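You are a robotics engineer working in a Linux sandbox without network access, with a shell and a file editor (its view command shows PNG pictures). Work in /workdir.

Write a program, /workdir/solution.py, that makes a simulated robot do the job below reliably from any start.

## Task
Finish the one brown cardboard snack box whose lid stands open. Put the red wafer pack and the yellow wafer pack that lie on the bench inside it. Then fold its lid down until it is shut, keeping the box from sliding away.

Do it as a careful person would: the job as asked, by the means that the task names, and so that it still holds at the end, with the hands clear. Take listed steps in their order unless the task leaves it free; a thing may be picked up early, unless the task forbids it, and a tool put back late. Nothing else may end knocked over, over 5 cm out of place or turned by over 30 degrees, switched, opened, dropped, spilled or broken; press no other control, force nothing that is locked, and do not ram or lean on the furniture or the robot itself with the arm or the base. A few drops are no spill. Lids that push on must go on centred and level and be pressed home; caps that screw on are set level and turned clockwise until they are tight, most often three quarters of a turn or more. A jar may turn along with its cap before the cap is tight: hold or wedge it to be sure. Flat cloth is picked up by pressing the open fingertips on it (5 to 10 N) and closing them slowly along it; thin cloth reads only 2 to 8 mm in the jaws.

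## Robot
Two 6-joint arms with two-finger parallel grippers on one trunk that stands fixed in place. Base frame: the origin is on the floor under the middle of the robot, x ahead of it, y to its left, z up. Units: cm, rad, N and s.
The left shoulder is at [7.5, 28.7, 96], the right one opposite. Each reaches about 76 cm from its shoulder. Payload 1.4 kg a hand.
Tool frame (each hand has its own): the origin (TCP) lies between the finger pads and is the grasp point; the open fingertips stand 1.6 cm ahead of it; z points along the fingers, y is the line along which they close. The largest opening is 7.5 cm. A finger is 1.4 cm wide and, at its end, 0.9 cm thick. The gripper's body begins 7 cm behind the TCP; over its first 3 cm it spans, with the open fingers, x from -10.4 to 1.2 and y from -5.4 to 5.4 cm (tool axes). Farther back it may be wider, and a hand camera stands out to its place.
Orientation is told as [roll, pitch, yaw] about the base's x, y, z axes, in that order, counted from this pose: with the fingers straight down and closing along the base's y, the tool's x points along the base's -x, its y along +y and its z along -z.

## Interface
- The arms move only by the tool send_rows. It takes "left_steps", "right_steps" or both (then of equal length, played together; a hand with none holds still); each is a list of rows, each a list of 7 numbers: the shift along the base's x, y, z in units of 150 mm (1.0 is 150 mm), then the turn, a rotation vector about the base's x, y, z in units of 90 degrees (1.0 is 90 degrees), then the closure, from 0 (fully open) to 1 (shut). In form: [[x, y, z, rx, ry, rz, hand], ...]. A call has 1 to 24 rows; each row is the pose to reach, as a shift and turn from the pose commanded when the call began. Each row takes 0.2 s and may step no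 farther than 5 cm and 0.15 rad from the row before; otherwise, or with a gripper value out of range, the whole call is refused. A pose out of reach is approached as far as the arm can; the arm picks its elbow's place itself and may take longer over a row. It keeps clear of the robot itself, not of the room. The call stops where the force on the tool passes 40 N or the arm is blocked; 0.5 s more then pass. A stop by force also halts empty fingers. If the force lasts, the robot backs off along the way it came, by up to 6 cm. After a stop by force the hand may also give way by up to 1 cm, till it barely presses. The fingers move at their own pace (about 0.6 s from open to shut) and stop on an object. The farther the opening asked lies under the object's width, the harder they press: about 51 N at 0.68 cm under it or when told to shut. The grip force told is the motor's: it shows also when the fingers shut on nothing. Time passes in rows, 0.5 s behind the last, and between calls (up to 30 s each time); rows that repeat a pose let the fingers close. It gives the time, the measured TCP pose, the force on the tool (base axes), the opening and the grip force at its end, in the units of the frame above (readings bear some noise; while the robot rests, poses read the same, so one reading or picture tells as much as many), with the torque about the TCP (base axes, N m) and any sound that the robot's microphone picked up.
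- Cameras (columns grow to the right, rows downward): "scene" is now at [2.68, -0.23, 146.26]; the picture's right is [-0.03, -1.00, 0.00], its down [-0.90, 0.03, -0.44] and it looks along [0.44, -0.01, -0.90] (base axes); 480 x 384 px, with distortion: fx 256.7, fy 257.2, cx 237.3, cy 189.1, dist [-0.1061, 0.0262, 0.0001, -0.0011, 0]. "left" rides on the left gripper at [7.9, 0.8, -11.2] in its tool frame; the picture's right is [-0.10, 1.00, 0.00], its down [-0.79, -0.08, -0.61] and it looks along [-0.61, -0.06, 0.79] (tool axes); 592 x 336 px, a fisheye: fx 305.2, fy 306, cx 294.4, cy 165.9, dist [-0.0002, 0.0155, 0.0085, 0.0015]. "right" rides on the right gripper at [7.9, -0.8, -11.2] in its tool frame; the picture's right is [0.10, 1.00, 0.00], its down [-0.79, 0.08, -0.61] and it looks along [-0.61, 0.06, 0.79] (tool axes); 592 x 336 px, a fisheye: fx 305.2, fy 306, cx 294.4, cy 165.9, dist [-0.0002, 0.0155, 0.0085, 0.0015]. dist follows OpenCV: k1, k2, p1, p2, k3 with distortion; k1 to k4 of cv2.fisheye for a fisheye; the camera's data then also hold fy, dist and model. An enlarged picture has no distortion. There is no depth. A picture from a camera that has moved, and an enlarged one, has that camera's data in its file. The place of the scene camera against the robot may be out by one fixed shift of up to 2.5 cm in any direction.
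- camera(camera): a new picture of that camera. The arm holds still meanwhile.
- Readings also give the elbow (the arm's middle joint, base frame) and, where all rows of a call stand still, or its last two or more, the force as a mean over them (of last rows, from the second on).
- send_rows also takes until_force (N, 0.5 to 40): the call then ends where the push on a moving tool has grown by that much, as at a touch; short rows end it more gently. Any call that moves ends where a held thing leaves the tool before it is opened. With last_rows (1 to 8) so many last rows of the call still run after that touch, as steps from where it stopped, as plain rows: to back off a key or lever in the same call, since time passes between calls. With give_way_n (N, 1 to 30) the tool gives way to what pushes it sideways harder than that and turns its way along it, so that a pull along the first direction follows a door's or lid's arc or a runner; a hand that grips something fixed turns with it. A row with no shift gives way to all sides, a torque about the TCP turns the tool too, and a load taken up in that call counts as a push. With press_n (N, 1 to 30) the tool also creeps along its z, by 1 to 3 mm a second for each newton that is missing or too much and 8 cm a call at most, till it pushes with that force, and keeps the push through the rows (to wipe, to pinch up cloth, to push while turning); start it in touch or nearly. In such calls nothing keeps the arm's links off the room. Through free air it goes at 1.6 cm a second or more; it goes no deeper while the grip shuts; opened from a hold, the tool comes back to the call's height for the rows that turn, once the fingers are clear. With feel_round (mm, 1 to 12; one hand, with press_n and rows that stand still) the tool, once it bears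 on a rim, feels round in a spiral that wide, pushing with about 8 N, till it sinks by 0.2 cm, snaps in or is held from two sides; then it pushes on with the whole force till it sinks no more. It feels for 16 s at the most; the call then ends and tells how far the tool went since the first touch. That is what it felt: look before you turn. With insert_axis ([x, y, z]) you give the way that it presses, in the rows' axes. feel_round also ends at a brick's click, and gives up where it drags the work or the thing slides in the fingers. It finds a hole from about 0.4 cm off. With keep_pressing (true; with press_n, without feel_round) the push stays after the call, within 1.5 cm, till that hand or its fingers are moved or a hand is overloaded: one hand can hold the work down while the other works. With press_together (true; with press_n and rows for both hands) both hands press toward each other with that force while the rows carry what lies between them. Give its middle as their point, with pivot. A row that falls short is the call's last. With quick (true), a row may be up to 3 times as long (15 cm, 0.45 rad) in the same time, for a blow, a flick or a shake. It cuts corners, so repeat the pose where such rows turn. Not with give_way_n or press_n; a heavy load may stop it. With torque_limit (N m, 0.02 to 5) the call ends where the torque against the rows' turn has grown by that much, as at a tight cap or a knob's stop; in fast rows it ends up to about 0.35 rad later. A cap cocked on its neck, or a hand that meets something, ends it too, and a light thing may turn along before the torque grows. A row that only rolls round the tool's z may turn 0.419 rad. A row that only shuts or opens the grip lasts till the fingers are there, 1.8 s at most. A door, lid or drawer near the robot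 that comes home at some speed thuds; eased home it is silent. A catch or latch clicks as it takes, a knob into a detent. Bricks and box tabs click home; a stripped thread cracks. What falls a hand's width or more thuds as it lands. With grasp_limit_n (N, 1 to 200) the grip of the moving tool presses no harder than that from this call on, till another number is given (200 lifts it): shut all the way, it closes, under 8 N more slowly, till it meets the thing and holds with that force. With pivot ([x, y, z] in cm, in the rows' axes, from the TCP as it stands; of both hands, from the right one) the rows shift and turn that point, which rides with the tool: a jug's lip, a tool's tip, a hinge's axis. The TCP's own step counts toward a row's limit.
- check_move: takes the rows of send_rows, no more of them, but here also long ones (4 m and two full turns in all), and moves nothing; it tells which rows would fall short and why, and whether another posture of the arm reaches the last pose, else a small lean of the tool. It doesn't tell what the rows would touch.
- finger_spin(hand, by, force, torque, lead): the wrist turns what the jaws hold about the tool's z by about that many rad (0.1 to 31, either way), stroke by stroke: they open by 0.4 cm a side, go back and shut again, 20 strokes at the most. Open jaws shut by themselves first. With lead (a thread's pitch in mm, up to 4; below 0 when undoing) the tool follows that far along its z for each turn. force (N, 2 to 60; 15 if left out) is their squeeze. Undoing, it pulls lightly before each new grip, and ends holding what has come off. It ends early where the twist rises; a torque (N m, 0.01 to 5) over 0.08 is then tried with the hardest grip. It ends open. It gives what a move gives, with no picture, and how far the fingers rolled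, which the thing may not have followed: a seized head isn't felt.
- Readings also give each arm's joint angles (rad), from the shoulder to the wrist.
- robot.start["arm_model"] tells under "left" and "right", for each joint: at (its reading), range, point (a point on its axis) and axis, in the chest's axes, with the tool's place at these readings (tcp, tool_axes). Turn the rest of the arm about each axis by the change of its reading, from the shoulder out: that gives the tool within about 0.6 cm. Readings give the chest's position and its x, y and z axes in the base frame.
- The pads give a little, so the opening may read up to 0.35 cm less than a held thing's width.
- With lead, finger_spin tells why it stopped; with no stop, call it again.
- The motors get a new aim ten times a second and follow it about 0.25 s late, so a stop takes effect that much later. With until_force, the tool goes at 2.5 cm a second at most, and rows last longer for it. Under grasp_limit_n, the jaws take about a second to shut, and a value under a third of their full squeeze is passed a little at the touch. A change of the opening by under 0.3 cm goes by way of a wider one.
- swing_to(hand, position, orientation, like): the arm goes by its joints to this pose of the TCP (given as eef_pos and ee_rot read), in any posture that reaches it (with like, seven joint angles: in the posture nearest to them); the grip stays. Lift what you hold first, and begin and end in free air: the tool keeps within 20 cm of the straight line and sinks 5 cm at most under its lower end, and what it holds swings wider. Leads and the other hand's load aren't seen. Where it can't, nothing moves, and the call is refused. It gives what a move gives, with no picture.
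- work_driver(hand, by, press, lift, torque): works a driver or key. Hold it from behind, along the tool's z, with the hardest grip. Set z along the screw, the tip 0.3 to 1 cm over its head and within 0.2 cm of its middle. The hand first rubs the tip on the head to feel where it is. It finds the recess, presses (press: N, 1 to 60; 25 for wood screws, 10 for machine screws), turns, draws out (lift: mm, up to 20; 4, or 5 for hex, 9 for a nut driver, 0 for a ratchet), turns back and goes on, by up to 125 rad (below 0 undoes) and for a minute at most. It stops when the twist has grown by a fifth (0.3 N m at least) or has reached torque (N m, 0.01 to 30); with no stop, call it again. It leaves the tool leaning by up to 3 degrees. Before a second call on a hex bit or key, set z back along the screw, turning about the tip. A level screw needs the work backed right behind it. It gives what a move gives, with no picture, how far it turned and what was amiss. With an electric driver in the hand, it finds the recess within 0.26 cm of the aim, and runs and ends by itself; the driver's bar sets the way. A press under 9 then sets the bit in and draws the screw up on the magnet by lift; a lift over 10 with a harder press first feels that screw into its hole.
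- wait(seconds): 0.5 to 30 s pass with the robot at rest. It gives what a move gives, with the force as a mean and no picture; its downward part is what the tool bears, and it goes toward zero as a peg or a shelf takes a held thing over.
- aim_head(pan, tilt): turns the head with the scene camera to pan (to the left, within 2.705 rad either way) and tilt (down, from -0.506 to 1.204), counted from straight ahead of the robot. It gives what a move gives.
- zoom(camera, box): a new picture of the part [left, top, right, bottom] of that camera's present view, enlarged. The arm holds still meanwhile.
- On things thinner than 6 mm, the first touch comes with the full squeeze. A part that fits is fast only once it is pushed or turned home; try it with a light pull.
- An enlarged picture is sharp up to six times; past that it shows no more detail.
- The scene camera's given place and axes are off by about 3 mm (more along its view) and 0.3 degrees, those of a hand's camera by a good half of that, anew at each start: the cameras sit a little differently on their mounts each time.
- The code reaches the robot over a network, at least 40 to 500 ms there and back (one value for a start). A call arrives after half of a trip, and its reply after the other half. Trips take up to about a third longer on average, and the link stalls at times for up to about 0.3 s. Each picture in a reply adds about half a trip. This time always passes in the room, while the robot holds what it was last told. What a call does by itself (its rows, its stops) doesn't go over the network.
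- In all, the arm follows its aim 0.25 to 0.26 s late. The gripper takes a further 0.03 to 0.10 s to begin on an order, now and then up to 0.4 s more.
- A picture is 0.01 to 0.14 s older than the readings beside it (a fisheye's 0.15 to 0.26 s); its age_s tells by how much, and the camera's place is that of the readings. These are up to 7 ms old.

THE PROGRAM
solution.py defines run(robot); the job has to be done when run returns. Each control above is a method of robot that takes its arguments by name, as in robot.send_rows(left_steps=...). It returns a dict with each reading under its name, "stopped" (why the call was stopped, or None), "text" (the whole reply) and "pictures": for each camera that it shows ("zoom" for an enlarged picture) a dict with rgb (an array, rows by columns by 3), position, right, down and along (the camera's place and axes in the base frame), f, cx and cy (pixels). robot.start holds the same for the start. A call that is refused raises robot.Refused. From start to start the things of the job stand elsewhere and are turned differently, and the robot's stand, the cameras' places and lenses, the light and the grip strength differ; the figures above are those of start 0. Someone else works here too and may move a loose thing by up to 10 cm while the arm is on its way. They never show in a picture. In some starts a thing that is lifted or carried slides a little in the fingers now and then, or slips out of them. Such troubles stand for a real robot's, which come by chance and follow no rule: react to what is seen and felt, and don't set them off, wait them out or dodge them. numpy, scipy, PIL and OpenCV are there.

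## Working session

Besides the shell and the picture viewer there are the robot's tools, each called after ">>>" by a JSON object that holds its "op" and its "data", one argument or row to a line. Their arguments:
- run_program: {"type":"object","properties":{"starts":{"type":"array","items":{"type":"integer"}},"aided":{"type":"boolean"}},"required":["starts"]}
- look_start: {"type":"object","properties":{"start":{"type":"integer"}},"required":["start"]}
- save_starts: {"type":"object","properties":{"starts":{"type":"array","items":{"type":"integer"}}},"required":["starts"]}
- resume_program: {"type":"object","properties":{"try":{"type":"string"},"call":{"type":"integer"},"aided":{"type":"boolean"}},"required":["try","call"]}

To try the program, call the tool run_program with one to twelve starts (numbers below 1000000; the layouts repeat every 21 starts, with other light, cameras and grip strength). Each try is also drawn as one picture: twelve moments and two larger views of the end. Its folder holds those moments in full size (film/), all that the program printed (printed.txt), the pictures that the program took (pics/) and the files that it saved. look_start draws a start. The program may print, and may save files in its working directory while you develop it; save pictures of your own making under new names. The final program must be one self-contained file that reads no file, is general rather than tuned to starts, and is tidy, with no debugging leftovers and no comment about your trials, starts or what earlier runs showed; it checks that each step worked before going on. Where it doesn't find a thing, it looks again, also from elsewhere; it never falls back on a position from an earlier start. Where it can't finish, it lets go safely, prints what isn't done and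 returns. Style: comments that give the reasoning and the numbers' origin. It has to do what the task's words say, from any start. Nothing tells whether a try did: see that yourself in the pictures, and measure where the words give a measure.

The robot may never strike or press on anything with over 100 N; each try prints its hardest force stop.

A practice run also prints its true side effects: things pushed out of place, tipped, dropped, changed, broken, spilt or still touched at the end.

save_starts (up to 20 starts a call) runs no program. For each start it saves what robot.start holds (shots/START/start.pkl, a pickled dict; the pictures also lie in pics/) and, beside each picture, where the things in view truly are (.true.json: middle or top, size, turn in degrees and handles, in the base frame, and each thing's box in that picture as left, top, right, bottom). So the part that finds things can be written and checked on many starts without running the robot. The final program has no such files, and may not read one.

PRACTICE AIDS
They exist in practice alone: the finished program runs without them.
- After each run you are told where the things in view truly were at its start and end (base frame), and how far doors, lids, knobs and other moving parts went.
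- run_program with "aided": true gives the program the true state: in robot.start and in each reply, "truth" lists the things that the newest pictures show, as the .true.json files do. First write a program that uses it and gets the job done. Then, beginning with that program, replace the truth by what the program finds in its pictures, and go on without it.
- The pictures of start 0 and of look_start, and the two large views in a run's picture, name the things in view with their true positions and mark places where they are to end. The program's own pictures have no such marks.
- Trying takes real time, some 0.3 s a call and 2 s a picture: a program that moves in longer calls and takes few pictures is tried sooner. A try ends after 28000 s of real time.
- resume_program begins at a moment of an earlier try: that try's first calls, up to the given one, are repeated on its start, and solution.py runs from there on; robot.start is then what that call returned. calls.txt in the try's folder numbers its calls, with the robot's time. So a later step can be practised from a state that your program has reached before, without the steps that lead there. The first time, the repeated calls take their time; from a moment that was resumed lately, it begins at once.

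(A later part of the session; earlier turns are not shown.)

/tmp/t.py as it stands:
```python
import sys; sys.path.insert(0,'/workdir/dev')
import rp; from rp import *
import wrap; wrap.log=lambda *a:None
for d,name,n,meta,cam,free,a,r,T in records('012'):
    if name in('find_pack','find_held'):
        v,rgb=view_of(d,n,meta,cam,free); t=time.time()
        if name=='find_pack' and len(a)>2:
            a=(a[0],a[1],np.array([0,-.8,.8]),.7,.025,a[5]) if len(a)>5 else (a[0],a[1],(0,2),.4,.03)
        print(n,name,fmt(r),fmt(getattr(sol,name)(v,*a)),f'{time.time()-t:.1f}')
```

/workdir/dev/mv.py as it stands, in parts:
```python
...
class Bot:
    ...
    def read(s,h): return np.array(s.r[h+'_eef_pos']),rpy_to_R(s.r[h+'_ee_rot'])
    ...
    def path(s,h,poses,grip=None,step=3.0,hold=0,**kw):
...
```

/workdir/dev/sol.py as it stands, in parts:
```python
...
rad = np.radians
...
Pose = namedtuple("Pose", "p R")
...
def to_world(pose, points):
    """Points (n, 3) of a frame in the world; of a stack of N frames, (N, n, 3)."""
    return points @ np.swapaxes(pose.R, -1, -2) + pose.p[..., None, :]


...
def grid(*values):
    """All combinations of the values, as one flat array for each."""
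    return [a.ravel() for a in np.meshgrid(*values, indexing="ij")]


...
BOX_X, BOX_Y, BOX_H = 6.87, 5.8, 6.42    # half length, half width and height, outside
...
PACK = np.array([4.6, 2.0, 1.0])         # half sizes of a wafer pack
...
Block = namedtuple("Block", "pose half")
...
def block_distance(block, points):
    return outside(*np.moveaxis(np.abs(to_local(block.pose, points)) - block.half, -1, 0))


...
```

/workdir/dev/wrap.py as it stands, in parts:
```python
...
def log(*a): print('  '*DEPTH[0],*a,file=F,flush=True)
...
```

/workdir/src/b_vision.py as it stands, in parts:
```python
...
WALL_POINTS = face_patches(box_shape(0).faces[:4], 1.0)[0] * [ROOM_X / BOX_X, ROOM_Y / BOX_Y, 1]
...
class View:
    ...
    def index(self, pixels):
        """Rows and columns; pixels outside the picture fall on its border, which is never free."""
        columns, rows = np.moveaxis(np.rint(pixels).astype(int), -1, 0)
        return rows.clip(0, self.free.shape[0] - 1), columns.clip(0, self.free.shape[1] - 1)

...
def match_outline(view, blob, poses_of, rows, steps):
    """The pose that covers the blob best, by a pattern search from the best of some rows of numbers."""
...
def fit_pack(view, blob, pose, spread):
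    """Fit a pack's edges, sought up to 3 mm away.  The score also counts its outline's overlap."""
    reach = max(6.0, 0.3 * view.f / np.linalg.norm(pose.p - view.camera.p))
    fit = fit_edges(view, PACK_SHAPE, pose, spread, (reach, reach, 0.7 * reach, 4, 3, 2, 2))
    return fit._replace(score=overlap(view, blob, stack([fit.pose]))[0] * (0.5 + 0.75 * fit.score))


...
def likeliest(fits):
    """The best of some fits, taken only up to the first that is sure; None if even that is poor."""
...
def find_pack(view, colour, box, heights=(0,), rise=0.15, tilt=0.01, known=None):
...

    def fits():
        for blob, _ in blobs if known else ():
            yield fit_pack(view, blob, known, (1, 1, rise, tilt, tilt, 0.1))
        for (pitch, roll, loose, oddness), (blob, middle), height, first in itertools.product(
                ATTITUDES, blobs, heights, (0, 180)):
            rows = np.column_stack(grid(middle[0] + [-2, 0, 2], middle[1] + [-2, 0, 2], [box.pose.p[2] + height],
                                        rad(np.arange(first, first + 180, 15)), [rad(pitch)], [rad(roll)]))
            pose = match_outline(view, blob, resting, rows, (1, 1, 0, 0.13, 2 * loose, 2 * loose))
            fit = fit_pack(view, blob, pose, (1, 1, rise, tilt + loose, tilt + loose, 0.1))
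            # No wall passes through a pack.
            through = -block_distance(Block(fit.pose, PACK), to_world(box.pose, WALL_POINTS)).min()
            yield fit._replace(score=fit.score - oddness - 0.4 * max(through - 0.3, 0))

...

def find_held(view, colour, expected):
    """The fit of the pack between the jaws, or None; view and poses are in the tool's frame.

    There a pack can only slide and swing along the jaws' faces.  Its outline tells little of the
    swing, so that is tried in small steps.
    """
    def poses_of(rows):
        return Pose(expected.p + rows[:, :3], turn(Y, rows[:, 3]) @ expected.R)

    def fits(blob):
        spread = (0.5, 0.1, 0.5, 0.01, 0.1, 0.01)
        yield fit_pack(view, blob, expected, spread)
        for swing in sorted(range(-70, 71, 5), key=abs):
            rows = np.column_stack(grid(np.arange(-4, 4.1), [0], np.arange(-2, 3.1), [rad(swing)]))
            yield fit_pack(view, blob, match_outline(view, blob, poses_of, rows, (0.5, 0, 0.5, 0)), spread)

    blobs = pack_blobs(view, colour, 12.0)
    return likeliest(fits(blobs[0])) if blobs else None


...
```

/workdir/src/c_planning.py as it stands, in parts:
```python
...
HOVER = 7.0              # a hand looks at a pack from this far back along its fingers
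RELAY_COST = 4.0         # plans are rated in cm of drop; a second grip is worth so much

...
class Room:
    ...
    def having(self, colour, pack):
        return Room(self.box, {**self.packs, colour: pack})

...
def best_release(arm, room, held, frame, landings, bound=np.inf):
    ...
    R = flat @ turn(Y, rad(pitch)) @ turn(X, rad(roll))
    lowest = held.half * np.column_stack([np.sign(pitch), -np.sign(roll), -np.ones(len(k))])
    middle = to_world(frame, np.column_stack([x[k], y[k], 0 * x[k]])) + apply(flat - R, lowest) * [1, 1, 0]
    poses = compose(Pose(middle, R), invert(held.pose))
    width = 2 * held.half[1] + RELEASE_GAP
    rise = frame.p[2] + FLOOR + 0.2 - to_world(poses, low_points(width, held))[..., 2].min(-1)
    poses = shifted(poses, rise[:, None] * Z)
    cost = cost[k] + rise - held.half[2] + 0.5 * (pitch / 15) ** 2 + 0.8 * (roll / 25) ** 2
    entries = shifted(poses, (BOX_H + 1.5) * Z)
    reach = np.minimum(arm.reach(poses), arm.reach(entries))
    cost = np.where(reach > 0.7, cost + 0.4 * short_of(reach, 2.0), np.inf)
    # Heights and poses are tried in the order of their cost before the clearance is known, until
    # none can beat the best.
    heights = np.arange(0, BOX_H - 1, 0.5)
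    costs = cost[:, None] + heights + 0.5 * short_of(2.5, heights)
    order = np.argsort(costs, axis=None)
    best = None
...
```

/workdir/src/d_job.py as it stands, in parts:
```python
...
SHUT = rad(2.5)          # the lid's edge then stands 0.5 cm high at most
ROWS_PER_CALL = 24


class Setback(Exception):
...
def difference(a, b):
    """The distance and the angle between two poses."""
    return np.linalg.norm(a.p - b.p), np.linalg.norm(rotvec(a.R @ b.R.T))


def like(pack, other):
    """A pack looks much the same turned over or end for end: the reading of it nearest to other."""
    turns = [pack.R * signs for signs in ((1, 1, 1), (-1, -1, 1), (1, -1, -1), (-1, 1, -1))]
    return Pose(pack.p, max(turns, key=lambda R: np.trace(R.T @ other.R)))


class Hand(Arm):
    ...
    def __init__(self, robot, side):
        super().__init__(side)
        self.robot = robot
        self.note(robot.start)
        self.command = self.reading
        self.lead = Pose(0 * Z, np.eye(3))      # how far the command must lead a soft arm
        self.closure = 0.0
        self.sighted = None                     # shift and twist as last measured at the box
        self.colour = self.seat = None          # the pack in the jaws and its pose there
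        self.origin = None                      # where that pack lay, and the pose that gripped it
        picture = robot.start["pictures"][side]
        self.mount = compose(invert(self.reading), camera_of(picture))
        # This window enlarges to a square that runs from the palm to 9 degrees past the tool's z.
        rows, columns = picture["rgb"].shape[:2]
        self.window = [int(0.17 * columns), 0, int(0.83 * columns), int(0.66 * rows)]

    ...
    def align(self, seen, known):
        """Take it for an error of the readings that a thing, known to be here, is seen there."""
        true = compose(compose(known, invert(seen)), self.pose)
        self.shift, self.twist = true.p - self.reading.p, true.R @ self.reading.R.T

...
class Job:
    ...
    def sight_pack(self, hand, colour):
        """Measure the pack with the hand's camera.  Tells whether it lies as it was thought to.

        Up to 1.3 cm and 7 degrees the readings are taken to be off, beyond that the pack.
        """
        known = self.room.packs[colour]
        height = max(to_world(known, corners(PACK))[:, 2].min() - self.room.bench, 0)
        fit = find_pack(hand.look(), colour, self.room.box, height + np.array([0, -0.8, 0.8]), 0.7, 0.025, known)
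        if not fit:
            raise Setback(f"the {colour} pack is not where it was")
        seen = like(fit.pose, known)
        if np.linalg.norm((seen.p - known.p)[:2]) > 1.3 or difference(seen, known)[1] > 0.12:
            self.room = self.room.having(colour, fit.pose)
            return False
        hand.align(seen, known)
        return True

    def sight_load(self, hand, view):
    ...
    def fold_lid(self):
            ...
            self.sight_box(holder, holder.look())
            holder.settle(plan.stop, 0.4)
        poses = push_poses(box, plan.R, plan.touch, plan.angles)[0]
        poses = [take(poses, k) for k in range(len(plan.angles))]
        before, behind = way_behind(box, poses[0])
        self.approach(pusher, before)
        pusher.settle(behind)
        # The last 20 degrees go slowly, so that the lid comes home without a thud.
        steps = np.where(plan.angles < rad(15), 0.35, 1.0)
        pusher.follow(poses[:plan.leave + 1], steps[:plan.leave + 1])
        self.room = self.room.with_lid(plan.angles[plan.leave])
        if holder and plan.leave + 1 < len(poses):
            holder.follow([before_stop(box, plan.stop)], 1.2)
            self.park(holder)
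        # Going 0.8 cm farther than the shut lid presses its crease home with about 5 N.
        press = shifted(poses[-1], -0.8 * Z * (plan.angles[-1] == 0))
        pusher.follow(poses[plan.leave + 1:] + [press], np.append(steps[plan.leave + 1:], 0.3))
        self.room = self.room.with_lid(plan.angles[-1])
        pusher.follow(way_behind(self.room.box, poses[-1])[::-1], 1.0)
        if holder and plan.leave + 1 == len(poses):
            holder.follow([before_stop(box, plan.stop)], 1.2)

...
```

```bash
cd /workdir && python3 - <<'E'
p='src/b_vision.py'; s=open(p).read()
a=s.index('    def fits():\n        for blob, _ in blobs if known'); b=s.index('def find_held(')
s=s[:a]+'''    def attempt(attitude, blob, middle, height, yaws):
        pitch, roll, doubt, oddness = attitude
        rows = np.column_stack(grid(middle[0] + [-2, 0, 2], middle[1] + [-2, 0, 2], [box.pose.p[2] + height],
                                    yaws, [rad(pitch)], [rad(roll)]))
        pose = match_outline(view, blob, resting, rows, (1, 1, 0, 0.13, 2 * doubt, 2 * doubt))
        fit = fit_pack(view, blob, pose, (1, 1, rise, tilt + doubt, tilt + doubt, 0.1))
        through = -block_distance(Block(fit.pose, PACK), to_world(box.pose, WALL_POINTS)).min()
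        return fit._replace(score=fit.score - oddness - 0.4 * max(through - 0.3, 0))    # no wall cuts a pack

    # Each way of lying is tried with the stripe on either side.
    halves = np.split(rad(np.arange(0, 360, 15)), 2)
    unmoved = (fit_pack(view, blob, known, (1, 1, rise, tilt, tilt, 0.1)) for blob, _ in blobs if known)
    sought = (max((attempt(attitude, *blob, height, yaws) for yaws in halves), key=lambda fit: fit.score)
              for attitude in ATTITUDES for blob in blobs for height in heights)
    return likeliest(itertools.chain(unmoved, sought))


'''+s[b:]
open(p,'w').write(s)
p='src/d_job.py'; s=open(p).read()
s=s.replace('''        seen = like(fit.pose, known)
        if np.linalg.norm((seen.p - known.p)[:2]) > 1.3 or difference(seen, known)[1] > 0.12:
            self.room = self.room.having(colour, fit.pose)
            return False
        hand.align(seen, known)
        return True
''','''        known = like(known, fit.pose)
        there = np.linalg.norm((fit.pose.p - known.p)[:2]) < 1.3 and difference(fit.pose, known)[1] < 0.12
        if there:
            hand.align(fit.pose, known)
        self.room = self.room.having(colour, known if there else fit.pose)
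        return there
''')
s=s.replace('''        self.lead = Pose(0 * Z, np.eye(3))
        if poses:''','''        self.lead = USUAL_LEAD
        if poses:''')
s=s.replace('''ROWS_PER_CALL = 24
''','''ROWS_PER_CALL = 24
USUAL_LEAD = Pose(0.4 * Z, np.eye(3))    # an arm rests from 1.3 cm under its command to 0.5 over it
''')
s=s.replace("steps = np.where(plan.angles < rad(15), 0.35, 1.0)","steps = np.where(plan.angles < rad(15), 0.15, 1.0)")
s=s.replace("np.append(steps[plan.leave + 1:], 0.3))","np.append(steps[plan.leave + 1:], 0.15))")
open(p,'w').write(s)
p='src/c_planning.py'; s=open(p).read()
s=s.replace("(BOX_H + 1.5) * Z","ENTRY * Z")
s=s.replace('''RELAY_COST = 4.0 ''','''ENTRY = BOX_H + 2.3      # a pack comes in from this height: over the walls even if the arm sags
RELAY_COST = 4.0 ''')
open(p,'w').write(s)
E
bash dev/build.sh; cat > dev/sm.py <<'E'
"""summary of runs: sm.py 013"""
import sys,glob,re,os
for pat in sys.argv[1:]:
  for d in sorted(glob.glob(f'/workdir/runs/{pat}*'),key=lambda d:(d.split('_')[0],int(d.split('start')[1]))):
    if not os.path.exists(d+'/log.txt'): continue
    L=open(d+'/log.txt').read().split('\n'); out=[]
    for l in L:
        l=l.strip(); m=re.match(r'- (find_pack|find_held|fit_nearby) (v\d+).*-> (Fit\(([\d.-]+) n(\d+)|None)',l)
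        if m:
            sc=float(m[4]) if m[4] else 0
            if sc<(0.5 if m[1]=='fit_nearby' else 0.9): out.append(f'{m[1][-4:]}:{m[2]}={sc}')
        elif l.startswith('!!'): out.append('STOP' if not l.startswith('!! None') else re.search(r'heard: ([^\']*)',l)[1])
        elif l.startswith('! '):
            t='!'+l.split(' ',2)[2]
            if not out or out[-1]!=t: out.append(t)
        elif l.startswith('> fetch'): out.append('F'+l.split()[2][0]+l.split()[3][0])
        elif l.startswith('> put_on_bench'): out.append('RELAY')
        elif l.startswith('> let_go'): out.append('R'+re.search(r'Rel\(([\d.]+)',l)[1])
        elif l.startswith('- closing_plan'): m=re.search(r'Closing\(([\d.]+) (\w).*leave (\d+)',l); out.append(f'C{m[1]}{m[2]}{m[3]}' if m else 'Cnone')
        elif 'Traceback' in l: out.append('TRACEBACK')
        elif l.startswith('cpu'): out.append('t'+l.split()[-1])
    print(os.path.basename(d),' '.join(out))
E
cd dev && python3 /tmp/t.py | head -3; rm -f v*.png rec.pkl
```

```text
8 find_pack Fit(0.98 n177 P([51.2 17.2 72.8] z[ 0.   -0.01  1.  ] y-93)) Fit(0.98 n177 P([51.2 17.2 72.8] z[ 0.   -0.01  1.  ] y-93)) 0.3
9 find_pack Fit(0.99 n177 P([ 63.8 -30.   72.8] z[-0.  0.  1.] y31)) Fit(0.99 n177 P([ 63.8 -30.   72.8] z[-0.  0.  1.] y31)) 0.2
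15 find_pack Fit(1.00 n141 P([ 64.2 -29.4  72.6] z[0.01 0.   1.  ] y31)) Fit(1.00 n141 P([ 64.2 -29.4  72.6] z[0.01 0.   1.  ] y31)) 0.2
```

>>> {"op": "run_program", "data": {
  "starts": [0,1,2,4,5,6,7,8,9,10],
  "aided": true
}}

```text
start 0: the program ran to its end; ended at 506 s after 199 calls; force stops 0; side effects: none; picture: runs/013_start0/film.png
truly, at the start (base frame, cm): wafer pack middle [56.5, -34.4, 72.0], turned 17.0 degrees; snack box top [47.5, -5.5, 71.1], turned 147.0 degrees; wafer pack middle [45.5, 26.8, 72.0], turned -109.0 degrees; lid middle [42.9, -12.5, 83.8], turned to 117.4 degrees (shut 0.0, open 115.0); snack box middle [47.5, -5.5, 74.2], turned 147.0 degrees
truly, at the end (base frame, cm): wafer pack middle [46.4, -5.7, 72.1], turned -36.0 degrees; wafer pack middle [45.7, -7.4, 74.1], turned 146.0 degrees; lid middle [46.8, -6.5, 77.0], turned to 0.8 degrees (shut 0.0, open 115.0)
truly, parts that move: lid turns from 0 (shut) to 115 (open) degrees: 117.4 at the start, -0 to 123 on the way, 0.8 at the end; left front corner flap turns from 0 (shut) to 90 (open) degrees: 3.6 at the start, 3.6 to 3.6 on the way, 3.6 at the end; left front corner flap turns from 0 (shut) to 90 (open) degrees: 1.1 at the start, 1.1 to 1.1 on the way, 1.1 at the end; front wall turns from 0 (shut) to 90 (open) degrees: 0 at the start, 0 to 0 on the way, 0 at the end; right front corner flap turns from 0 (shut) to 90 (open) degrees: 0 at the start, 0 to 0 on the way, 0 at the end; right side wall turns from 0 (shut) to 90 (open) degrees: 0 at the start, 0 to 0 on the way, 0 at the end; left side wall turns from 0 (shut) to 90 (open) degrees: 2.5 at the start, 2.2 to 2.5 on the way, 2.5 at the end; right front corner flap tab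 turns from 0 (shut) to 60 (open) degrees: 0.1 at the start, 0.1 to 0.1 on the way, 0.1 at the end
Looking again: the box is not where it was.
Looking again: the box is not where it was.
Looking again: the box is not where it was.
Both packs are in the box and its lid is shut.

start 1: the program ran to its end; ended at 433 s after 175 calls; force stops 0; side effects: none; picture: runs/013_start1/film.png
truly, at the start (base frame, cm): wafer pack middle [48.3, -8.0, 72.0], turned 55.0 degrees; snack box top [56.4, 6.5, 71.1], turned -168.0 degrees; wafer pack middle [57.7, 20.9, 72.0], turned -57.0 degrees; lid middle [58.1, -1.7, 83.8], turned to 117.4 degrees (shut 0.0, open 115.0); snack box middle [56.4, 6.5, 74.2], turned -168.0 degrees
truly, at the end (base frame, cm): wafer pack middle [56.1, 8.5, 72.1], turned 12.0 degrees; snack box top [56.5, 6.6, 71.1], turned -169.0 degrees; wafer pack middle [56.7, 4.2, 72.1], turned 12.0 degrees; lid middle [56.3, 7.6, 77.0], turned to 0.8 degrees (shut 0.0, open 115.0)
truly, parts that move: lid turns from 0 (shut) to 115 (open) degrees: 117.4 at the start, -0 to 119.3 on the way, 0.8 at the end; left front corner flap turns from 0 (shut) to 90 (open) degrees: 3.6 at the start, 1.1 to 3.6 on the way, 1.1 at the end; front wall turns from 0 (shut) to 90 (open) degrees: 0 at the start, 0 to 0 on the way, 0 at the end; right front corner flap turns from 0 (shut) to 90 (open) degrees: 0 at the start, 0 to 0 on the way, 0 at the end; left front corner flap tab turns from 0 (shut) to 60 (open) degrees: -0 at the start, -0 to -0 on the way, -0 at the end; front wall turns from 0 (shut) to 90 (open) degrees: 0 at the start, 0 to 0 on the way, 0 at the end; front wall turns from 0 (shut) to 90 (open) degrees: 0 at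 the start, 0 to 0 on the way, 0 at the end; left front corner flap turns from 0 (shut) to 90 (open) degrees: 3.6 at the start, 3.6 to 3.6 on the way, 3.6 at the end
Looking again: the red pack does not keep its place.
Looking again: the red pack does not keep its place.
Both packs are in the box and its lid is shut.

start 2: the program ran to its end; ended at 319 s after 155 calls; force stops 0; side effects: none; picture: runs/013_start2/film.png
truly, at the start (base frame, cm): wafer pack middle [43.5, -27.8, 72.0], turned -46.0 degrees; snack box top [43.9, -7.9, 71.1], turned -118.0 degrees; wafer pack middle [56.1, 13.7, 72.0], turned 107.0 degrees; lid middle [51.3, -11.8, 83.8], turned to 117.3 degrees (shut 0.0, open 115.0); snack box middle [43.9, -7.9, 74.2], turned -118.0 degrees
truly, at the end (base frame, cm): wafer pack middle [45.3, -6.3, 72.1], turned -28.0 degrees; snack box top [44.4, -7.7, 71.1], turned -118.0 degrees; wafer pack middle [43.1, -9.9, 72.1], turned 152.0 degrees; lid middle [43.5, -7.3, 77.0], turned to 0.8 degrees (shut 0.0, open 115.0)
truly, parts that move: lid turns from 0 (shut) to 115 (open) degrees: 117.3 at the start, -0 to 119.4 on the way, 0.8 at the end; left front corner flap turns from 0 (shut) to 90 (open) degrees: 3.6 at the start, 3.6 to 3.6 on the way, 3.6 at the end; left front corner flap turns from 0 (shut) to 90 (open) degrees: 1.1 at the start, 1.1 to 1.1 on the way, 1.1 at the end; front wall turns from 0 (shut) to 90 (open) degrees: 0 at the start, 0 to 0 on the way, 0 at the end; right front corner flap turns from 0 (shut) to 90 (open) degrees: 0 at the start, 0 to 0 on the way, 0 at the end; front wall turns from 0 (shut) to 90 (open) degrees: 0 at the start, 0 to 0 on the way, 0 at the end; front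 wall turns from 0 (shut) to 90 (open) degrees: 0 at the start, 0 to 0 on the way, 0 at the end; right front corner flap turns from 0 (shut) to 90 (open) degrees: 0 at the start, 0 to 0 on the way, 0 at the end
Looking again: the yellow pack does not keep its place.
Both packs are in the box and its lid is shut.

start 4: the program ran to its end; ended at 243 s after 120 calls; force stops 0; side effects: none; picture: runs/013_start4/film.png
truly, at the start (base frame, cm): wafer pack middle [50.0, -22.2, 72.0], turned -156.0 degrees; snack box top [50.9, -7.0, 71.1], turned -111.0 degrees; wafer pack middle [61.0, 8.4, 72.0], turned 50.0 degrees; lid middle [58.8, -10.0, 83.8], turned to 117.4 degrees (shut 0.0, open 115.0); snack box middle [50.9, -7.0, 74.2], turned -111.0 degrees
truly, at the end (base frame, cm): wafer pack middle [50.0, -9.8, 72.1], turned 160.0 degrees; wafer pack middle [51.8, -5.7, 72.1], turned -19.0 degrees; lid middle [50.3, -6.6, 77.0], turned to 0.8 degrees (shut 0.0, open 115.0)
truly, parts that move: lid turns from 0 (shut) to 115 (open) degrees: 117.4 at the start, -0 to 119.4 on the way, 0.8 at the end; left front corner flap turns from 0 (shut) to 90 (open) degrees: 3.6 at the start, 3.6 to 3.6 on the way, 3.6 at the end; left front corner flap turns from 0 (shut) to 90 (open) degrees: 1.1 at the start, 1.1 to 1.1 on the way, 1.1 at the end; left front corner flap tab turns from 0 (shut) to 60 (open) degrees: -0 at the start, -0 to -0 on the way, -0 at the end; front wall turns from 0 (shut) to 90 (open) degrees: 0 at the start, 0 to 0 on the way, 0 at the end; front wall turns from 0 (shut) to 90 (open) degrees: 0 at the start, 0 to 0 on the way, 0 at the end; right front corner flap tab turns from 0 (shut) to 60 (open)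 degrees: 0.1 at the start, 0.1 to 0.1 on the way, 0.1 at the end; right front corner flap turns from 0 (shut) to 90 (open) degrees: 0 at the start, 0 to 0 on the way, 0 at the end
Both packs are in the box and its lid is shut.

start 5: the program ran to its end; ended at 239 s after 111 calls; force stops 0; side effects: none; picture: runs/013_start5/film.png
truly, at the start (base frame, cm): wafer pack middle [64.3, -27.4, 72.0], turned 76.0 degrees; snack box top [50.0, 3.8, 71.1], turned -156.0 degrees; wafer pack middle [65.4, 20.1, 72.0], turned 165.0 degrees; lid middle [53.4, -3.9, 83.8], turned to 117.3 degrees (shut 0.0, open 115.0); snack box middle [50.0, 3.8, 74.2], turned -156.0 degrees
truly, at the end (base frame, cm): wafer pack middle [50.4, 6.2, 72.1], turned 24.0 degrees; snack box top [50.3, 3.5, 71.1], turned -157.0 degrees; wafer pack middle [50.7, 1.3, 72.1], turned -157.0 degrees; lid middle [49.9, 4.5, 77.0], turned to 0.8 degrees (shut 0.0, open 115.0)
truly, parts that move: lid turns from 0 (shut) to 115 (open) degrees: 117.3 at the start, -0 to 119.9 on the way, 0.8 at the end; left front corner flap tab turns from 0 (shut) to 60 (open) degrees: -0 at the start, -0 to -0 on the way, -0 at the end; left front corner flap turns from 0 (shut) to 90 (open) degrees: 3.6 at the start, 3.6 to 3.6 on the way, 3.6 at the end; left front corner flap turns from 0 (shut) to 90 (open) degrees: 1.1 at the start, 1.1 to 1.1 on the way, 1.1 at the end; left front corner flap turns from 0 (shut) to 90 (open) degrees: 3.6 at the start, 3.6 to 178.2 on the way, 3.6 at the end; left side wall front tab turns from 0 (shut) to 60 (open) degrees: -0 at the start, -0 to -0 on the way, -0 at the end; right front corner flap turns from 0 (shut) to 90 (open)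 degrees: 0 at the start, 0 to 0 on the way, 0 at the end; front wall turns from 0 (shut) to 90 (open) degrees: 0 at the start, 0 to 0 on the way, 0 at the end
Both packs are in the box and its lid is shut.

start 6: the program ran to its end; ended at 310 s after 147 calls; force stops 0; side effects: none; picture: runs/013_start6/film.png
truly, at the start (base frame, cm): wafer pack middle [57.5, -30.7, 72.0], turned -26.0 degrees; snack box top [53.1, -7.1, 71.1], turned 27.0 degrees; wafer pack middle [59.5, 21.7, 72.0], turned -66.0 degrees; lid middle [49.3, 0.4, 83.8], turned to 117.4 degrees (shut 0.0, open 115.0); snack box middle [53.1, -7.1, 74.2], turned 27.0 degrees
truly, at the end (base frame, cm): wafer pack middle [55.0, -5.3, 72.1], turned 117.0 degrees; wafer pack middle [51.3, -7.5, 73.4], turned -16.0 degrees; lid middle [53.2, -7.5, 77.0], turned to 0.8 degrees (shut 0.0, open 115.0)
truly, parts that move: lid turns from 0 (shut) to 115 (open) degrees: 117.4 at the start, -0 to 119.6 on the way, 0.8 at the end; left front corner flap turns from 0 (shut) to 90 (open) degrees: 3.6 at the start, 3.6 to 3.6 on the way, 3.6 at the end; left front corner flap turns from 0 (shut) to 90 (open) degrees: 1.1 at the start, 1.1 to 1.1 on the way, 1.1 at the end; front wall turns from 0 (shut) to 90 (open) degrees: 0 at the start, 0 to 0 on the way, 0 at the end; right front corner flap turns from 0 (shut) to 90 (open) degrees: 0 at the start, 0 to 0 on the way, 0 at the end; left side wall turns from 0 (shut) to 90 (open) degrees: 2.5 at the start, 2.2 to 2.5 on the way, 2.5 at the end; left front corner flap tab turns from 0 (shut) to 60 (open) degrees: -0 at the start, -0 to -0 on the way, 0 at the end; front wall turns from 0 (shut) to 90 (open) degrees: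 0 at the start, 0 to 0 on the way, 0 at the end
Looking again: the box is not where it was.
Both packs are in the box and its lid is shut.

start 7: the program ran to its end; ended at 326 s after 131 calls; force stops 0; side effects: none; picture: runs/013_start7/film.png
truly, at the start (base frame, cm): wafer pack middle [48.5, -31.5, 72.0], turned -21.0 degrees; snack box top [43.3, -7.7, 71.1], turned -171.0 degrees; wafer pack middle [48.1, 18.1, 72.0], turned -19.0 degrees; lid middle [44.7, -16.0, 83.8], turned to 117.3 degrees (shut 0.0, open 115.0); snack box middle [43.3, -7.7, 74.2], turned -171.0 degrees
truly, at the end (base frame, cm): wafer pack middle [41.2, -8.3, 72.1], turned -80.0 degrees; snack box top [43.7, -7.7, 71.1], turned -170.0 degrees; wafer pack middle [45.7, -7.3, 72.1], turned -80.0 degrees; lid middle [43.5, -6.7, 77.0], turned to 0.8 degrees (shut 0.0, open 115.0)
truly, parts that move: lid turns from 0 (shut) to 115 (open) degrees: 117.3 at the start, -0 to 119.1 on the way, 0.8 at the end; left front corner flap turns from 0 (shut) to 90 (open) degrees: 3.6 at the start, 3.6 to 3.6 on the way, 3.6 at the end; left front corner flap turns from 0 (shut) to 90 (open) degrees: 1.1 at the start, 1.1 to 1.1 on the way, 1.1 at the end; left side wall front tab turns from 0 (shut) to 60 (open) degrees: -0 at the start, -0 to -0 on the way, -0 at the end; front wall turns from 0 (shut) to 90 (open) degrees: 0 at the start, 0 to 0 on the way, 0 at the end; right front corner flap turns from 0 (shut) to 90 (open) degrees: 0 at the start, 0 to 0 on the way, 0 at the end; right side wall turns from 0 (shut) to 90 (open) degrees: 0 at the start, 0 to 0 on the way, 0 at the end; right front corner flap tab turns from 0 (shut) to 60 (open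) degrees: 0.1 at the start, 0.1 to 0.1 on the way, 0.1 at the end
Both packs are in the box and its lid is shut.

start 8: the program ran to its end; ended at 256 s after 134 calls; force stops 0; side effects: none; picture: runs/013_start8/film.png
truly, at the start (base frame, cm): wafer pack middle [57.4, -29.8, 72.0], turned 57.0 degrees; snack box top [51.1, -1.1, 71.1], turned -15.0 degrees; wafer pack middle [52.1, 26.2, 72.0], turned -69.0 degrees; lid middle [53.3, 7.0, 83.8], turned to 117.4 degrees (shut 0.0, open 115.0); snack box middle [51.1, -1.1, 74.2], turned -15.0 degrees
truly, at the end (base frame, cm): wafer pack middle [48.9, 0.1, 72.1], turned 74.0 degrees; snack box top [51.3, -0.5, 71.1], turned -15.0 degrees; wafer pack middle [54.3, -0.9, 72.1], turned 75.0 degrees; lid middle [51.0, -1.5, 77.0], turned to 0.8 degrees (shut 0.0, open 115.0)
truly, parts that move: lid turns from 0 (shut) to 115 (open) degrees: 117.4 at the start, -0 to 133.2 on the way, 0.8 at the end; left front corner flap turns from 0 (shut) to 90 (open) degrees: 3.6 at the start, 3.6 to 3.6 on the way, 3.6 at the end; left front corner flap turns from 0 (shut) to 90 (open) degrees: 1.1 at the start, 1.1 to 1.1 on the way, 1.1 at the end; left front corner flap tab turns from 0 (shut) to 60 (open) degrees: -0 at the start, -0 to -0 on the way, -0 at the end; right front corner flap turns from 0 (shut) to 90 (open) degrees: 0 at the start, 0 to 0 on the way, 0 at the end; front wall turns from 0 (shut) to 90 (open) degrees: 0 at the start, 0 to 0 on the way, 0 at the end; front wall turns from 0 (shut) to 90 (open) degrees: 0 at the start, 0 to 0 on the way, 0 at the end; right side wall turns from 0 (shut) to 90 (open) degrees: 0 at the start, 0 to 0 on the way, 0 at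 the end
Both packs are in the box and its lid is shut.

start 9: the program ran to its end; ended at 370 s after 161 calls; force stops 0; side effects: none; picture: runs/013_start9/film.png
truly, at the start (base frame, cm): wafer pack middle [67.2, -39.1, 72.0], turned -50.0 degrees; snack box top [61.3, 7.6, 71.1], turned -143.0 degrees; wafer pack middle [63.9, 25.6, 72.0], turned 61.0 degrees; lid middle [66.4, 0.9, 83.8], turned to 117.4 degrees (shut 0.0, open 115.0); snack box middle [61.3, 7.6, 74.2], turned -143.0 degrees
truly, at the end (base frame, cm): wafer pack middle [59.7, 9.7, 72.1], turned 48.0 degrees; snack box top [61.4, 8.5, 71.1], turned -131.0 degrees; wafer pack middle [63.0, 6.7, 72.1], turned 51.0 degrees; lid middle [60.6, 9.2, 77.0], turned to 0.8 degrees (shut 0.0, open 115.0)
truly, parts that move: lid turns from 0 (shut) to 115 (open) degrees: 117.4 at the start, -0 to 144 on the way, 0.8 at the end; left side wall turns from 0 (shut) to 90 (open) degrees: 2.2 at the start, 2.2 to 2.5 on the way, 2.2 at the end; left front corner flap tab turns from 0 (shut) to 60 (open) degrees: -0 at the start, -0 to -0 on the way, -0 at the end; left front corner flap turns from 0 (shut) to 90 (open) degrees: 3.6 at the start, 3.6 to 3.6 on the way, 3.6 at the end; left front corner flap turns from 0 (shut) to 90 (open) degrees: 1.1 at the start, 1.1 to 1.1 on the way, 1.1 at the end; front wall turns from 0 (shut) to 90 (open) degrees: 0 at the start, 0 to 0 on the way, 0 at the end; left side wall front tab turns from 0 (shut) to 60 (open) degrees: -0 at the start, -0 to -0 on the way, -0 at the end; right front corner flap turns from 0 (shut) to 90 (open) degrees: 0 at the start, 0 to 0 on the way, 0 at the end
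Looking again: the red pack does not keep its place.
Both packs are in the box and its lid is shut.

start 10: the program ran to its end; ended at 202 s after 99 calls; force stops 0; side effects: none; picture: runs/013_start10/film.png
truly, at the start (base frame, cm): wafer pack middle [54.6, -7.5, 72.0], turned 22.0 degrees; snack box top [55.5, 7.6, 71.1], turned 158.0 degrees; wafer pack middle [63.7, 28.1, 72.0], turned -3.0 degrees; lid middle [52.4, -0.2, 83.8], turned to 117.4 degrees (shut 0.0, open 115.0); snack box middle [55.5, 7.6, 74.2], turned 158.0 degrees
truly, at the end (base frame, cm): wafer pack middle [61.5, -3.3, 72.0], turned 22.0 degrees; snack box top [55.5, 7.6, 71.1], turned 158.0 degrees; wafer pack middle [63.7, 28.1, 72.0], turned -3.0 degrees; lid middle [52.4, -0.2, 83.8], turned to 117.4 degrees (shut 0.0, open 115.0)
truly, parts that move: lid turns from 0 (shut) to 115 (open) degrees: 117.4 at the start, 117.4 to 117.4 on the way, 117.4 at the end; left side wall turns from 0 (shut) to 90 (open) degrees: 2.2 at the start, 2.2 to 2.5 on the way, 2.5 at the end; left front corner flap turns from 0 (shut) to 90 (open) degrees: 3.6 at the start, 3.6 to 3.6 on the way, 3.6 at the end; left back corner flap turns from 0 (shut) to 90 (open) degrees: 0.1 at the start, 0.1 to 0.1 on the way, 0.1 at the end; left front corner flap turns from 0 (shut) to 90 (open) degrees: 178.2 at the start, 178.2 to 178.2 on the way, 178.2 at the end; left side wall front tab turns from 0 (shut) to 60 (open) degrees: -0 at the start, -0 to -0 on the way, -0 at the end; left side wall rear tab turns from 0 (shut) to 60 (open) degrees: -0 at the start, -0 to -0 on the way, -0 at the end; left front corner flap tab turns from 0 (shut) to 60 (open) degrees: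 -0 at the start, -0 to -0 on the way, -0 at the end
Looking again: the red pack is not where it was.
Looking again: the red pack lies where no hand can grip it.
Looking again: the red pack lies where no hand can grip it.
Looking again: the red pack lies where no hand can grip it.
Looking again: the red pack lies where no hand can grip it.
Looking again: the red pack lies where no hand can grip it.
Looking again: the red pack lies where no hand can grip it.
Looking again: the red pack lies where no hand can grip it.
Looking again: the red pack lies where no hand can grip it.
Looking again: the red pack lies where no hand can grip it.
Looking again: the red pack lies where no hand can grip it.
Looking again: the red pack lies where no hand can grip it.
Looking again: the red pack lies where no hand can grip it.
Looking again: the red pack lies where no hand can grip it.
Looking again: the red pack lies where no hand can grip it.
Looking again: the red pack lies where no hand can grip it.
Not done: the red pack is not in the box; the yellow pack is not in the box; the lid is not shut.
```

```bash
cd /workdir; python3 dev/sm.py 013; cp dev/sol.py /workdir/dev/sol_013.py
```

```text
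013_start0 Frr Frr Frr R3.0 Fly Fly R6.0 pack:v101=0.89 arby:v103=0.44 C1.2r9 !the box is not where it was arby:v123=0.48 C1.2r9 !the box is not where it was C1.2r9 !the box is not where it was C1.2r9 t503.4
013_start1 pack:v011=0.89 Frr pack:v022=0.8 Frr Flr !the red pack does not keep its place Flr Frr Flr !the red pack does not keep its place Frr arby:v085=0.48 R4.9 Fly Fly held:v125=0.86 held:v127=0.82 R4.4 C1.3r8 t430.4
013_start2 Frr arby:v012=0.46 arby:v012=0.46 arby:v015=0.4 arby:v015=0.4 R1.3 pack:v051=0 Fly Fly pack:v071=0.65 Fly !the yellow pack does not keep its place pack:v083=0 Fly Fly R3.9 pack:v117=0.83 pack:v123=0 C1.5r8 pack:v156=0 t316.1
013_start4 Frr held:v026=0.83 held:v029=0.89 R1.2 Fly arby:v049=0.42 arby:v049=0.42 held:v067=0.83 held:v070=0.75 R1.9 C2.2r8 thud t241.0
013_start5 Frr held:v028=0.73 held:v031=0.74 R4.7 Fly held:v068=0.87 held:v070=0.89 R4.1 C1.0r9 thud t237.2
013_start6 Frr R2.2 Fly Fly held:v072=0.89 held:v075=0.84 R7.8 pack:v087=0.8 pack:v091=0.84 C1.3l8 !the box is not where it was C1.3l8 thud t308.5
013_start7 Frr R1.4 Fly pack:v059=0.65 Fly Fly pack:v070=0.62 pack:v075=0.73 held:v082=0.8 held:v085=0.85 held:v088=0.85 R3.4 C0.9r8 t323.6
013_start8 Frr Frr R2.2 Fly Fly R4.2 C1.0l9 thud t254.3
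013_start9 Frr Frr pack:v023=0.85 pack:v026=0.84 pack:v031=0.7 Frr !the red pack does not keep its place Frr pack:v049=0.82 pack:v054=0.74 held:v064=0.89 held:v067=0.88 R6.5 arby:v079=0.44 arby:v079=0.44 arby:v082=0.42 arby:v082=0.42 arby:v086=0.47 Fly held:v112=0.84 held:v114=0.85 arby:v114=0.42 R4.2 arby:v125=0.47 C1.7r8 arby:v130=0.45 arby:v138=0.48 arby:v141=0.24 thud arby:v157=0.27 t367.4
013_start10 pack:v010=0.75 Flr pack:v021=0 !the red pack is not where it was !the red pack lies where no hand can grip it pack:v034=0.85 pack:v035=0.89 !the red pack lies where no hand can grip it pack:v040=0.87 !the red pack lies where no hand can grip it pack:v043=0.74 pack:v045=0.89 !the red pack lies where no hand can grip it pack:v050=0.86 !the red pack lies where no hand can grip it pack:v053=0.86 !the red pack lies where no hand can grip it pack:v060=0.86 !the red pack lies where no hand can grip it pack:v065=0.86 !the red pack lies where no hand can grip it pack:v068=0.79 !the red pack lies where no hand can grip it pack:v075=0.87 !the red pack lies where no hand can grip it pack:v078=0.79 pack:v080=0.86 !the red pack lies where no hand can grip it pack:v085=0.88 !the red pack lies where no hand can grip it pack:v095=0.86 !the red pack lies where no hand can grip it t51.9
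```

```bash
cd /workdir/runs; for s in 0 1 2 6 7 8 9; do echo "== $s"; awk '/> fetch/{p=1} p&&/find_pack|align|fetch/{print} /< fetch|! fetch/{p=0}' 013_start$s/log.txt | sed -E 's/ +/ /g; s/\[[0-9.]+s\]//; s/- align (left|right) P.*-> None/al/; s/- find_pack //' | cut -c1-110 | head -24; done | grep -v "^ *< fetch -> True" | head -150
```

```text
== 0
 > fetch right red P([ 57.2 -36. 74.3] z[ 0.33 0.1 -0.94] y-163)
 al shift [ 0.88 -3.08 0.76] twist [-3.38 4.07 -2.65] 
 v016 red -> Fit(0.95 n139 P([ 57.8 -38.4 73.7] z[-0.01 0.01 1. ] y17)) 
 < fetch -> False 
 > fetch right red P([ 57.5 -38.5 74.7] z[ 0.33 0.1 -0.94] y-163)
 v020 red -> Fit(1.03 n141 P([ 58.1 -38.5 73.3] z[-0.02 0.05 1. ] y17)) 
 al shift [ 0.66 -3.29 1.16] twist [-1.37 4.82 -2.67] 
 v023 red -> Fit(1.03 n120 P([ 49.6 -37.6 73.7] z[0. 0.04 1. ] y19)) 
 < fetch -> False 
 > fetch right red P([ 49.3 -37.7 74.7] z[ 0.32 0.11 -0.94] y-161)
 v027 red -> Fit(1.01 n141 P([ 50. -38.1 73.3] z[-0.01 0.03 1. ] y19)) 
 al shift [ 0.48 -2.49 1.12] twist [-3.97 4.57 -2.47] 
 v032 red -> Fit(0.96 n141 P([ 49.5 -37.2 73.4] z[0. 0.03 1. ] y19)) 
 al shift [ 0.51 -2.84 1.4 ] twist [-4.6 4.61 -2.55] 
 v037 red -> Fit(1.01 n170 P([ 49.5 -37.1 73.6] z[-0.01 0.1 0.99] y19)) 
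 al shift [ 0.62 -3.47 1.36] twist [-0.87 5.52 -2.55] 
 > fetch left yellow P([46.4 25.2 74.2] z[ 0.16 0.44 -0.88] y-110)
 al shift [ 0.68 -0.01 0.8 ] twist [-0.21 2.57 1.09] 
 v071 yellow -> Fit(1.09 n141 P([46.4 27. 72.7] z[0.01 0. 1. ] y-109)) 
 < fetch -> False 
 > fetch left yellow P([46.8 28. 73.7] z[ 0.16 0.44 -0.88] y-109)
 v075 yellow -> Fit(1.08 n141 P([46.3 27. 72.7] z[ 0.02 -0. 1. ] y-109)) 
 al shift [0.72 0.02 0.76] twist [-0.54 2.49 1.13] 
== 1
 > fetch right red P([48.5 -9.1 73.9] z[ 0.31 0.5 -0.81] y-122)
 al shift [ 0.24 -0.19 0.53] twist [ 2. -1.33 -0.28] 
 v019 red -> Fit(1.00 n177 P([48.9 -7.8 71.8] z[-0. -0.02 1. ] y54)) 
 al shift [-0.08 -1.87 1.1 ] twist [ 5.94 -4.75 3.76] 
 v022 red -> Fit(0.80 n141 P([48.6 -9.1 72.3] z[ 0.02 -0.01 1. ] y60)) 
 < fetch -> False 
 > fetch right red P([48.4 -9.6 73.3] z[ 0.29 0.51 -0.81] y-120)
 v026 red -> Fit(0.97 n177 P([49. -7.5 71.7] z[-0. -0.04 1. ] y55)) 
 < fetch -> False 
 > fetch left red P([48.6 -7.7 73.3] z[ 0.54 0.28 -0.8 ] y-132)
 al shift [ 0.8 -0.2 -0.18] twist [ 0.75 0.46 -3.9 ] 
 v035 red -> Fit(0.97 n177 P([49.4 -9.1 72.7] z[-0.05 0.05 1. ] y-126)) 
 < fetch -> False 
 > fetch left red P([48. -8.4 73.9] z[ 0.54 0.28 -0.8 ] y-132)
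 v048 red -> Fit(1.10 n177 P([49.4 -9.1 72.7] z[-0.04 0.05 1. ] y54)) 
 < fetch -> False 
 > fetch right red P([49.2 -9.5 73.7] z[ 0.35 0.47 -0.81] y-126)
 v054 red -> Fit(0.98 n177 P([48.9 -7.7 71.9] z[-0.02 -0.02 1. ] y54)) 
 < fetch -> False 
 > fetch left red P([48.5 -7.9 73.4] z[ 0.54 0.27 -0.8 ] y-132)
 v060 red -> Fit(0.97 n177 P([49.4 -9.1 72.8] z[-0.05 0.05 1. ] y-126)) 
 < fetch -> False 
 > fetch right red P([48.9 -9.1 73.2] z[ 0.34 0.48 -0.81] y-125)
 v072 red -> Fit(0.97 n177 P([48.9 -7.7 71.8] z[-0.02 -0.02 1. ] y54)) 
== 2
 > fetch right red P([ 41.6 -28.6 74.3] z[ 0.24 -0.25 -0.94] y133)
 al shift [-1.85 -0.8 1.02] twist [-0.54 -0.07 -1.37] 
 v023 red -> Fit(1.06 n141 P([ 41.6 -29. 73.1] z[0. 0.01 1. ] y-46)) 
 al shift [-1.64 -0.72 1.19] twist [ 0.09 0.33 -1.64] 
 v026 red -> Fit(1.08 n141 P([ 41.8 -28.8 73.3] z[0. 0. 1.] y-47)) 
 al shift [-1.63 -0.72 1.19] twist [ 0.46 0.64 -1.57] 
 v029 red -> Fit(1.05 n141 P([ 41.7 -28.8 73.3] z[ 0. -0. 1.] y-47)) 
 al shift [-1.63 -0.7 1.09] twist [ 0.4 0.89 -1.57] 
 > fetch left yellow P([54.3 13. 74.4] z[ 0.1 -0.33 -0.94] y107)
 al shift [-1.07 1.01 0.31] twist [ 5.79 0.71 -0.4 ] 
 v057 yellow -> Fit(1.04 n141 P([55.8 14.2 72.9] z[-0.07 -0.06 1. ] y108)) 
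 < fetch -> False 
 > fetch left yellow P([55.7 14.5 74. ] z[ 0.1 -0.33 -0.94] y107)
 v061 yellow -> Fit(1.10 n177 P([55.9 14.5 72.8] z[-0.07 -0.07 1. ] y108)) 
 al shift [-1.15 0.8 0.42] twist [ 5.77 0.68 -0.54] 
 v066 yellow -> Fit(1.06 n141 P([55.5 13.6 72.8] z[-0.04 -0.04 1. ] y107)) 
 al shift [-0.94 1.37 0.59] twist [ 7.29 -0.7 -0.15] 
 v071 yellow -> Fit(0.65 n119 P([54.3 14.5 74.4] z[0.57 0.05 0.82] y-99)) 
 < fetch -> False 
 > fetch left yellow P([54.3 14.9 75.8] z[-0.05 -0.47 -0.88] y72)
 v075 yellow -> Fit(1.05 n177 P([55.8 14.5 72.5] z[-0.04 -0.03 1. ] y108)) 
 < fetch -> False 
 > fetch left yellow P([54.3 13. 74.4] z[ 0.1 -0.33 -0.94] y107)
== 6
 > fetch right red P([ 58.4 -31. 73.7] z[ 0.42 -0.21 -0.88] y154)
 al shift [ 1.06 -1.04 0.24] twist [ 0.14 1.9 -0.11] 
 v015 red -> Fit(1.07 n141 P([ 58.9 -32. 72.5] z[0. 0. 1.] y-26)) 
 al shift [ 0.93 -0.1 0.32] twist [-0.54 2.36 0.17] 
 v019 red -> Fit(1.08 n141 P([ 58.8 -31.1 72.6] z[0. 0.02 1. ] y-26)) 
 al shift [ 0.93 -0.16 0.33] twist [-0.43 2.8 0.07] 
 v021 red -> Fit(1.05 n141 P([ 58.8 -31.1 72.7] z[0.01 0.01 1. ] y-26)) 
 al shift [ 0.92 -0.21 0.26] twist [-0.44 2.88 0.14] 
 > fetch left yellow P([60.5 21.8 74. ] z[ 0.19 -0.43 -0.88] y114)
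 al shift [ 0.64 -0.75 0.77] twist [ 4.09 -4.3 -5.19] 
 v055 yellow -> Fit(1.10 n141 P([59.7 21.1 72.7] z[ 0.02 -0.01 1. ] y-66)) 
 < fetch -> False 
 > fetch left yellow P([59.6 21.5 73.7] z[ 0.19 -0.43 -0.88] y114)
 v059 yellow -> Fit(1.12 n141 P([59.8 20.8 72.7] z[0.01 0. 1. ] y-66)) 
 al shift [ 0.63 -0.51 0.81] twist [ 4.66 -3.94 -5.39] 
 v064 yellow -> Fit(1.11 n141 P([59.7 21.1 72.7] z[ 0.02 -0.01 1. ] y-66)) 
 al shift [ 0.64 -0.49 0.81] twist [ 4.79 -4.08 -4.99] 
 v067 yellow -> Fit(1.06 n141 P([59.8 21.2 72.8] z[ 0.02 -0.01 1. ] y-66)) 
 al shift [ 0.61 -0.53 0.72] twist [ 4.62 -4.29 -4.74] 
== 7
 > fetch right red P([ 49.3 -31.2 74.1] z[ 0.32 -0.12 -0.94] y159)
 al shift [1.12 0.26 0.89] twist [-1.97 1.1 -1.19] 
 v017 red -> Fit(1.03 n141 P([ 49.4 -31.7 73. ] z[0.02 0.02 1. ] y-21)) 
 al shift [1.13 0.59 0.89] twist [-1.57 0.07 -0.87] 
 v021 red -> Fit(1.04 n141 P([ 49.5 -31.2 72.9] z[-0. 0.03 1. ] y-21)) 
 al shift [1.22 0.46 0.99] twist [-0.5 0.38 -1.03] 
 v023 red -> Fit(1.02 n141 P([ 49.5 -31.2 73.1] z[-0. 0.01 1. ] y-21)) 
 al shift [1.25 0.38 0.95] twist [-0.2 0.64 -1.04] 
 > fetch left yellow P([48.9 18.7 74. ] z[ 0.32 -0.11 -0.94] y161)
 al shift [1.02 0.62 0.7 ] twist [ 0.33 -1.11 2.1 ] 
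 v056 yellow -> Fit(1.13 n141 P([49.4 18.7 72.6] z[-0. 0.01 1. ] y-19)) 
 al shift [0.84 0.37 1.07] twist [ 1.56 -0.97 1.91] 
 v059 yellow -> Fit(0.65 n142 P([47.2 17.3 73.7] z[0.48 0.2 0.85] y-46)) 
 < fetch -> False 
 > fetch left yellow P([46.9 17.5 74.7] z[ 0.36 -0.3 -0.88] y141)
 v063 yellow -> Fit(1.08 n172 P([49.5 18.7 72.8] z[-0.01 0.01 1. ] y-19)) 
 < fetch -> False 
 > fetch left yellow P([49.2 18.8 73.9] z[ 0.32 -0.11 -0.94] y161)
 v067 yellow -> Fit(1.12 n141 P([49.3 18.5 72.6] z[0. 0.02 1. ] y-19)) 
 al shift [1.14 0.75 0.88] twist [ 0.72 -1.54 2.27] 
 v070 yellow -> Fit(0.62 n141 P([49.4 18.6 72.8] z[-0.01 0. 1. ] y-19)) 
 al shift [1.27 0.8 0.87] twist [ 0.31 -1.14 2.22] 
 v075 yellow -> Fit(0.73 n141 P([49.5 18.8 72.9] z[-0.01 0.01 1. ] y-19)) 
== 8
 > fetch right red P([ 59. -29.5 73.8] z[ 0.19 0.29 -0.94] y-123)
 al shift [ 1.16 -0.99 -0.05] twist [-5.39 1.8 0.74] 
 v017 red -> Fit(1.00 n141 P([ 59.3 -30.9 72. ] z[-0.01 0.02 1. ] y56)) 
 < fetch -> False 
 > fetch right red P([ 59.2 -31.2 73.1] z[ 0.19 0.28 -0.94] y-124)
 v021 red -> Fit(1.02 n141 P([ 59.4 -31. 72. ] z[-0.03 0.05 1. ] y56)) 
 al shift [ 1.38 -1.21 -0.02] twist [-3.39 3.2 1.07] 
 v026 red -> Fit(1.03 n141 P([ 59.3 -30.4 72. ] z[-0.02 0.01 1. ] y57)) 
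 al shift [ 1.44 -1.67 0.01] twist [-3.69 3.87 0.7 ] 
 v031 red -> Fit(1.03 n141 P([ 59.3 -30.8 72.1] z[-0.01 0.02 1. ] y57)) 
 al shift [ 1.46 -1.79 -0.04] twist [-3.49 4.22 0.59] 
 > fetch left yellow P([53.4 27. 74.3] z[ 0.07 -0.16 -0.98] y112)
 al shift [1.93 1.21 0.3 ] twist [ 3.02 2.09 -1.3 ] 
 v066 yellow -> Fit(0.98 n141 P([54.1 27.7 72.1] z[ 0.02 -0.06 1. ] y-69)) 
 < fetch -> False 
 > fetch left yellow P([54.1 27.8 73.2] z[ 0.06 -0.16 -0.98] y111)
 v070 yellow -> Fit(1.09 n141 P([54. 27.9 72.4] z[ 0.02 -0.06 1. ] y-69)) 
 al shift [2.05 0.96 0.07] twist [ 2.84 2.3 -1.22] 
 v074 yellow -> Fit(0.96 n141 P([53.9 27.5 72.2] z[-0. -0.01 1. ] y-69)) 
 al shift [2.32 0.93 0.05] twist [ 5.78 3.49 -1.76] 
 v076 yellow -> Fit(0.90 n141 P([54. 28.1 72.5] z[-0.02 -0.02 1. ] y-69)) 
 al shift [ 2.47 0.5 -0.3 ] twist [ 8.19 5.54 -2.48] 
== 9
 > fetch right red P([ 68.6 -39.5 74.7] z[ 0.49 -0.49 -0.72] y125)
 al shift [0.7 0.4 1.48] twist [-0.66 0.69 -0.45] 
 v019 red -> Fit(0.93 n141 P([ 62.4 -38.1 73.6] z[0.01 0. 1. ] y128)) 
 < fetch -> False 
 > fetch right red P([ 63. -38.9 74.5] z[ 0.43 -0.55 -0.72] y128)
 v023 red -> Fit(0.85 n141 P([ 63.5 -38.5 72.6] z[ 0.01 -0.02 1. ] y-51)) 
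 al shift [-0.39 0.98 2.34] twist [-1.67 0.49 -1.33] 
 v026 red -> Fit(0.84 n141 P([ 62. -37.9 73.9] z[ 0.01 -0.01 1. ] y-52)) 
 al shift [0.05 0.82 2.03] twist [-2.09 0.48 -1.5 ] 
```

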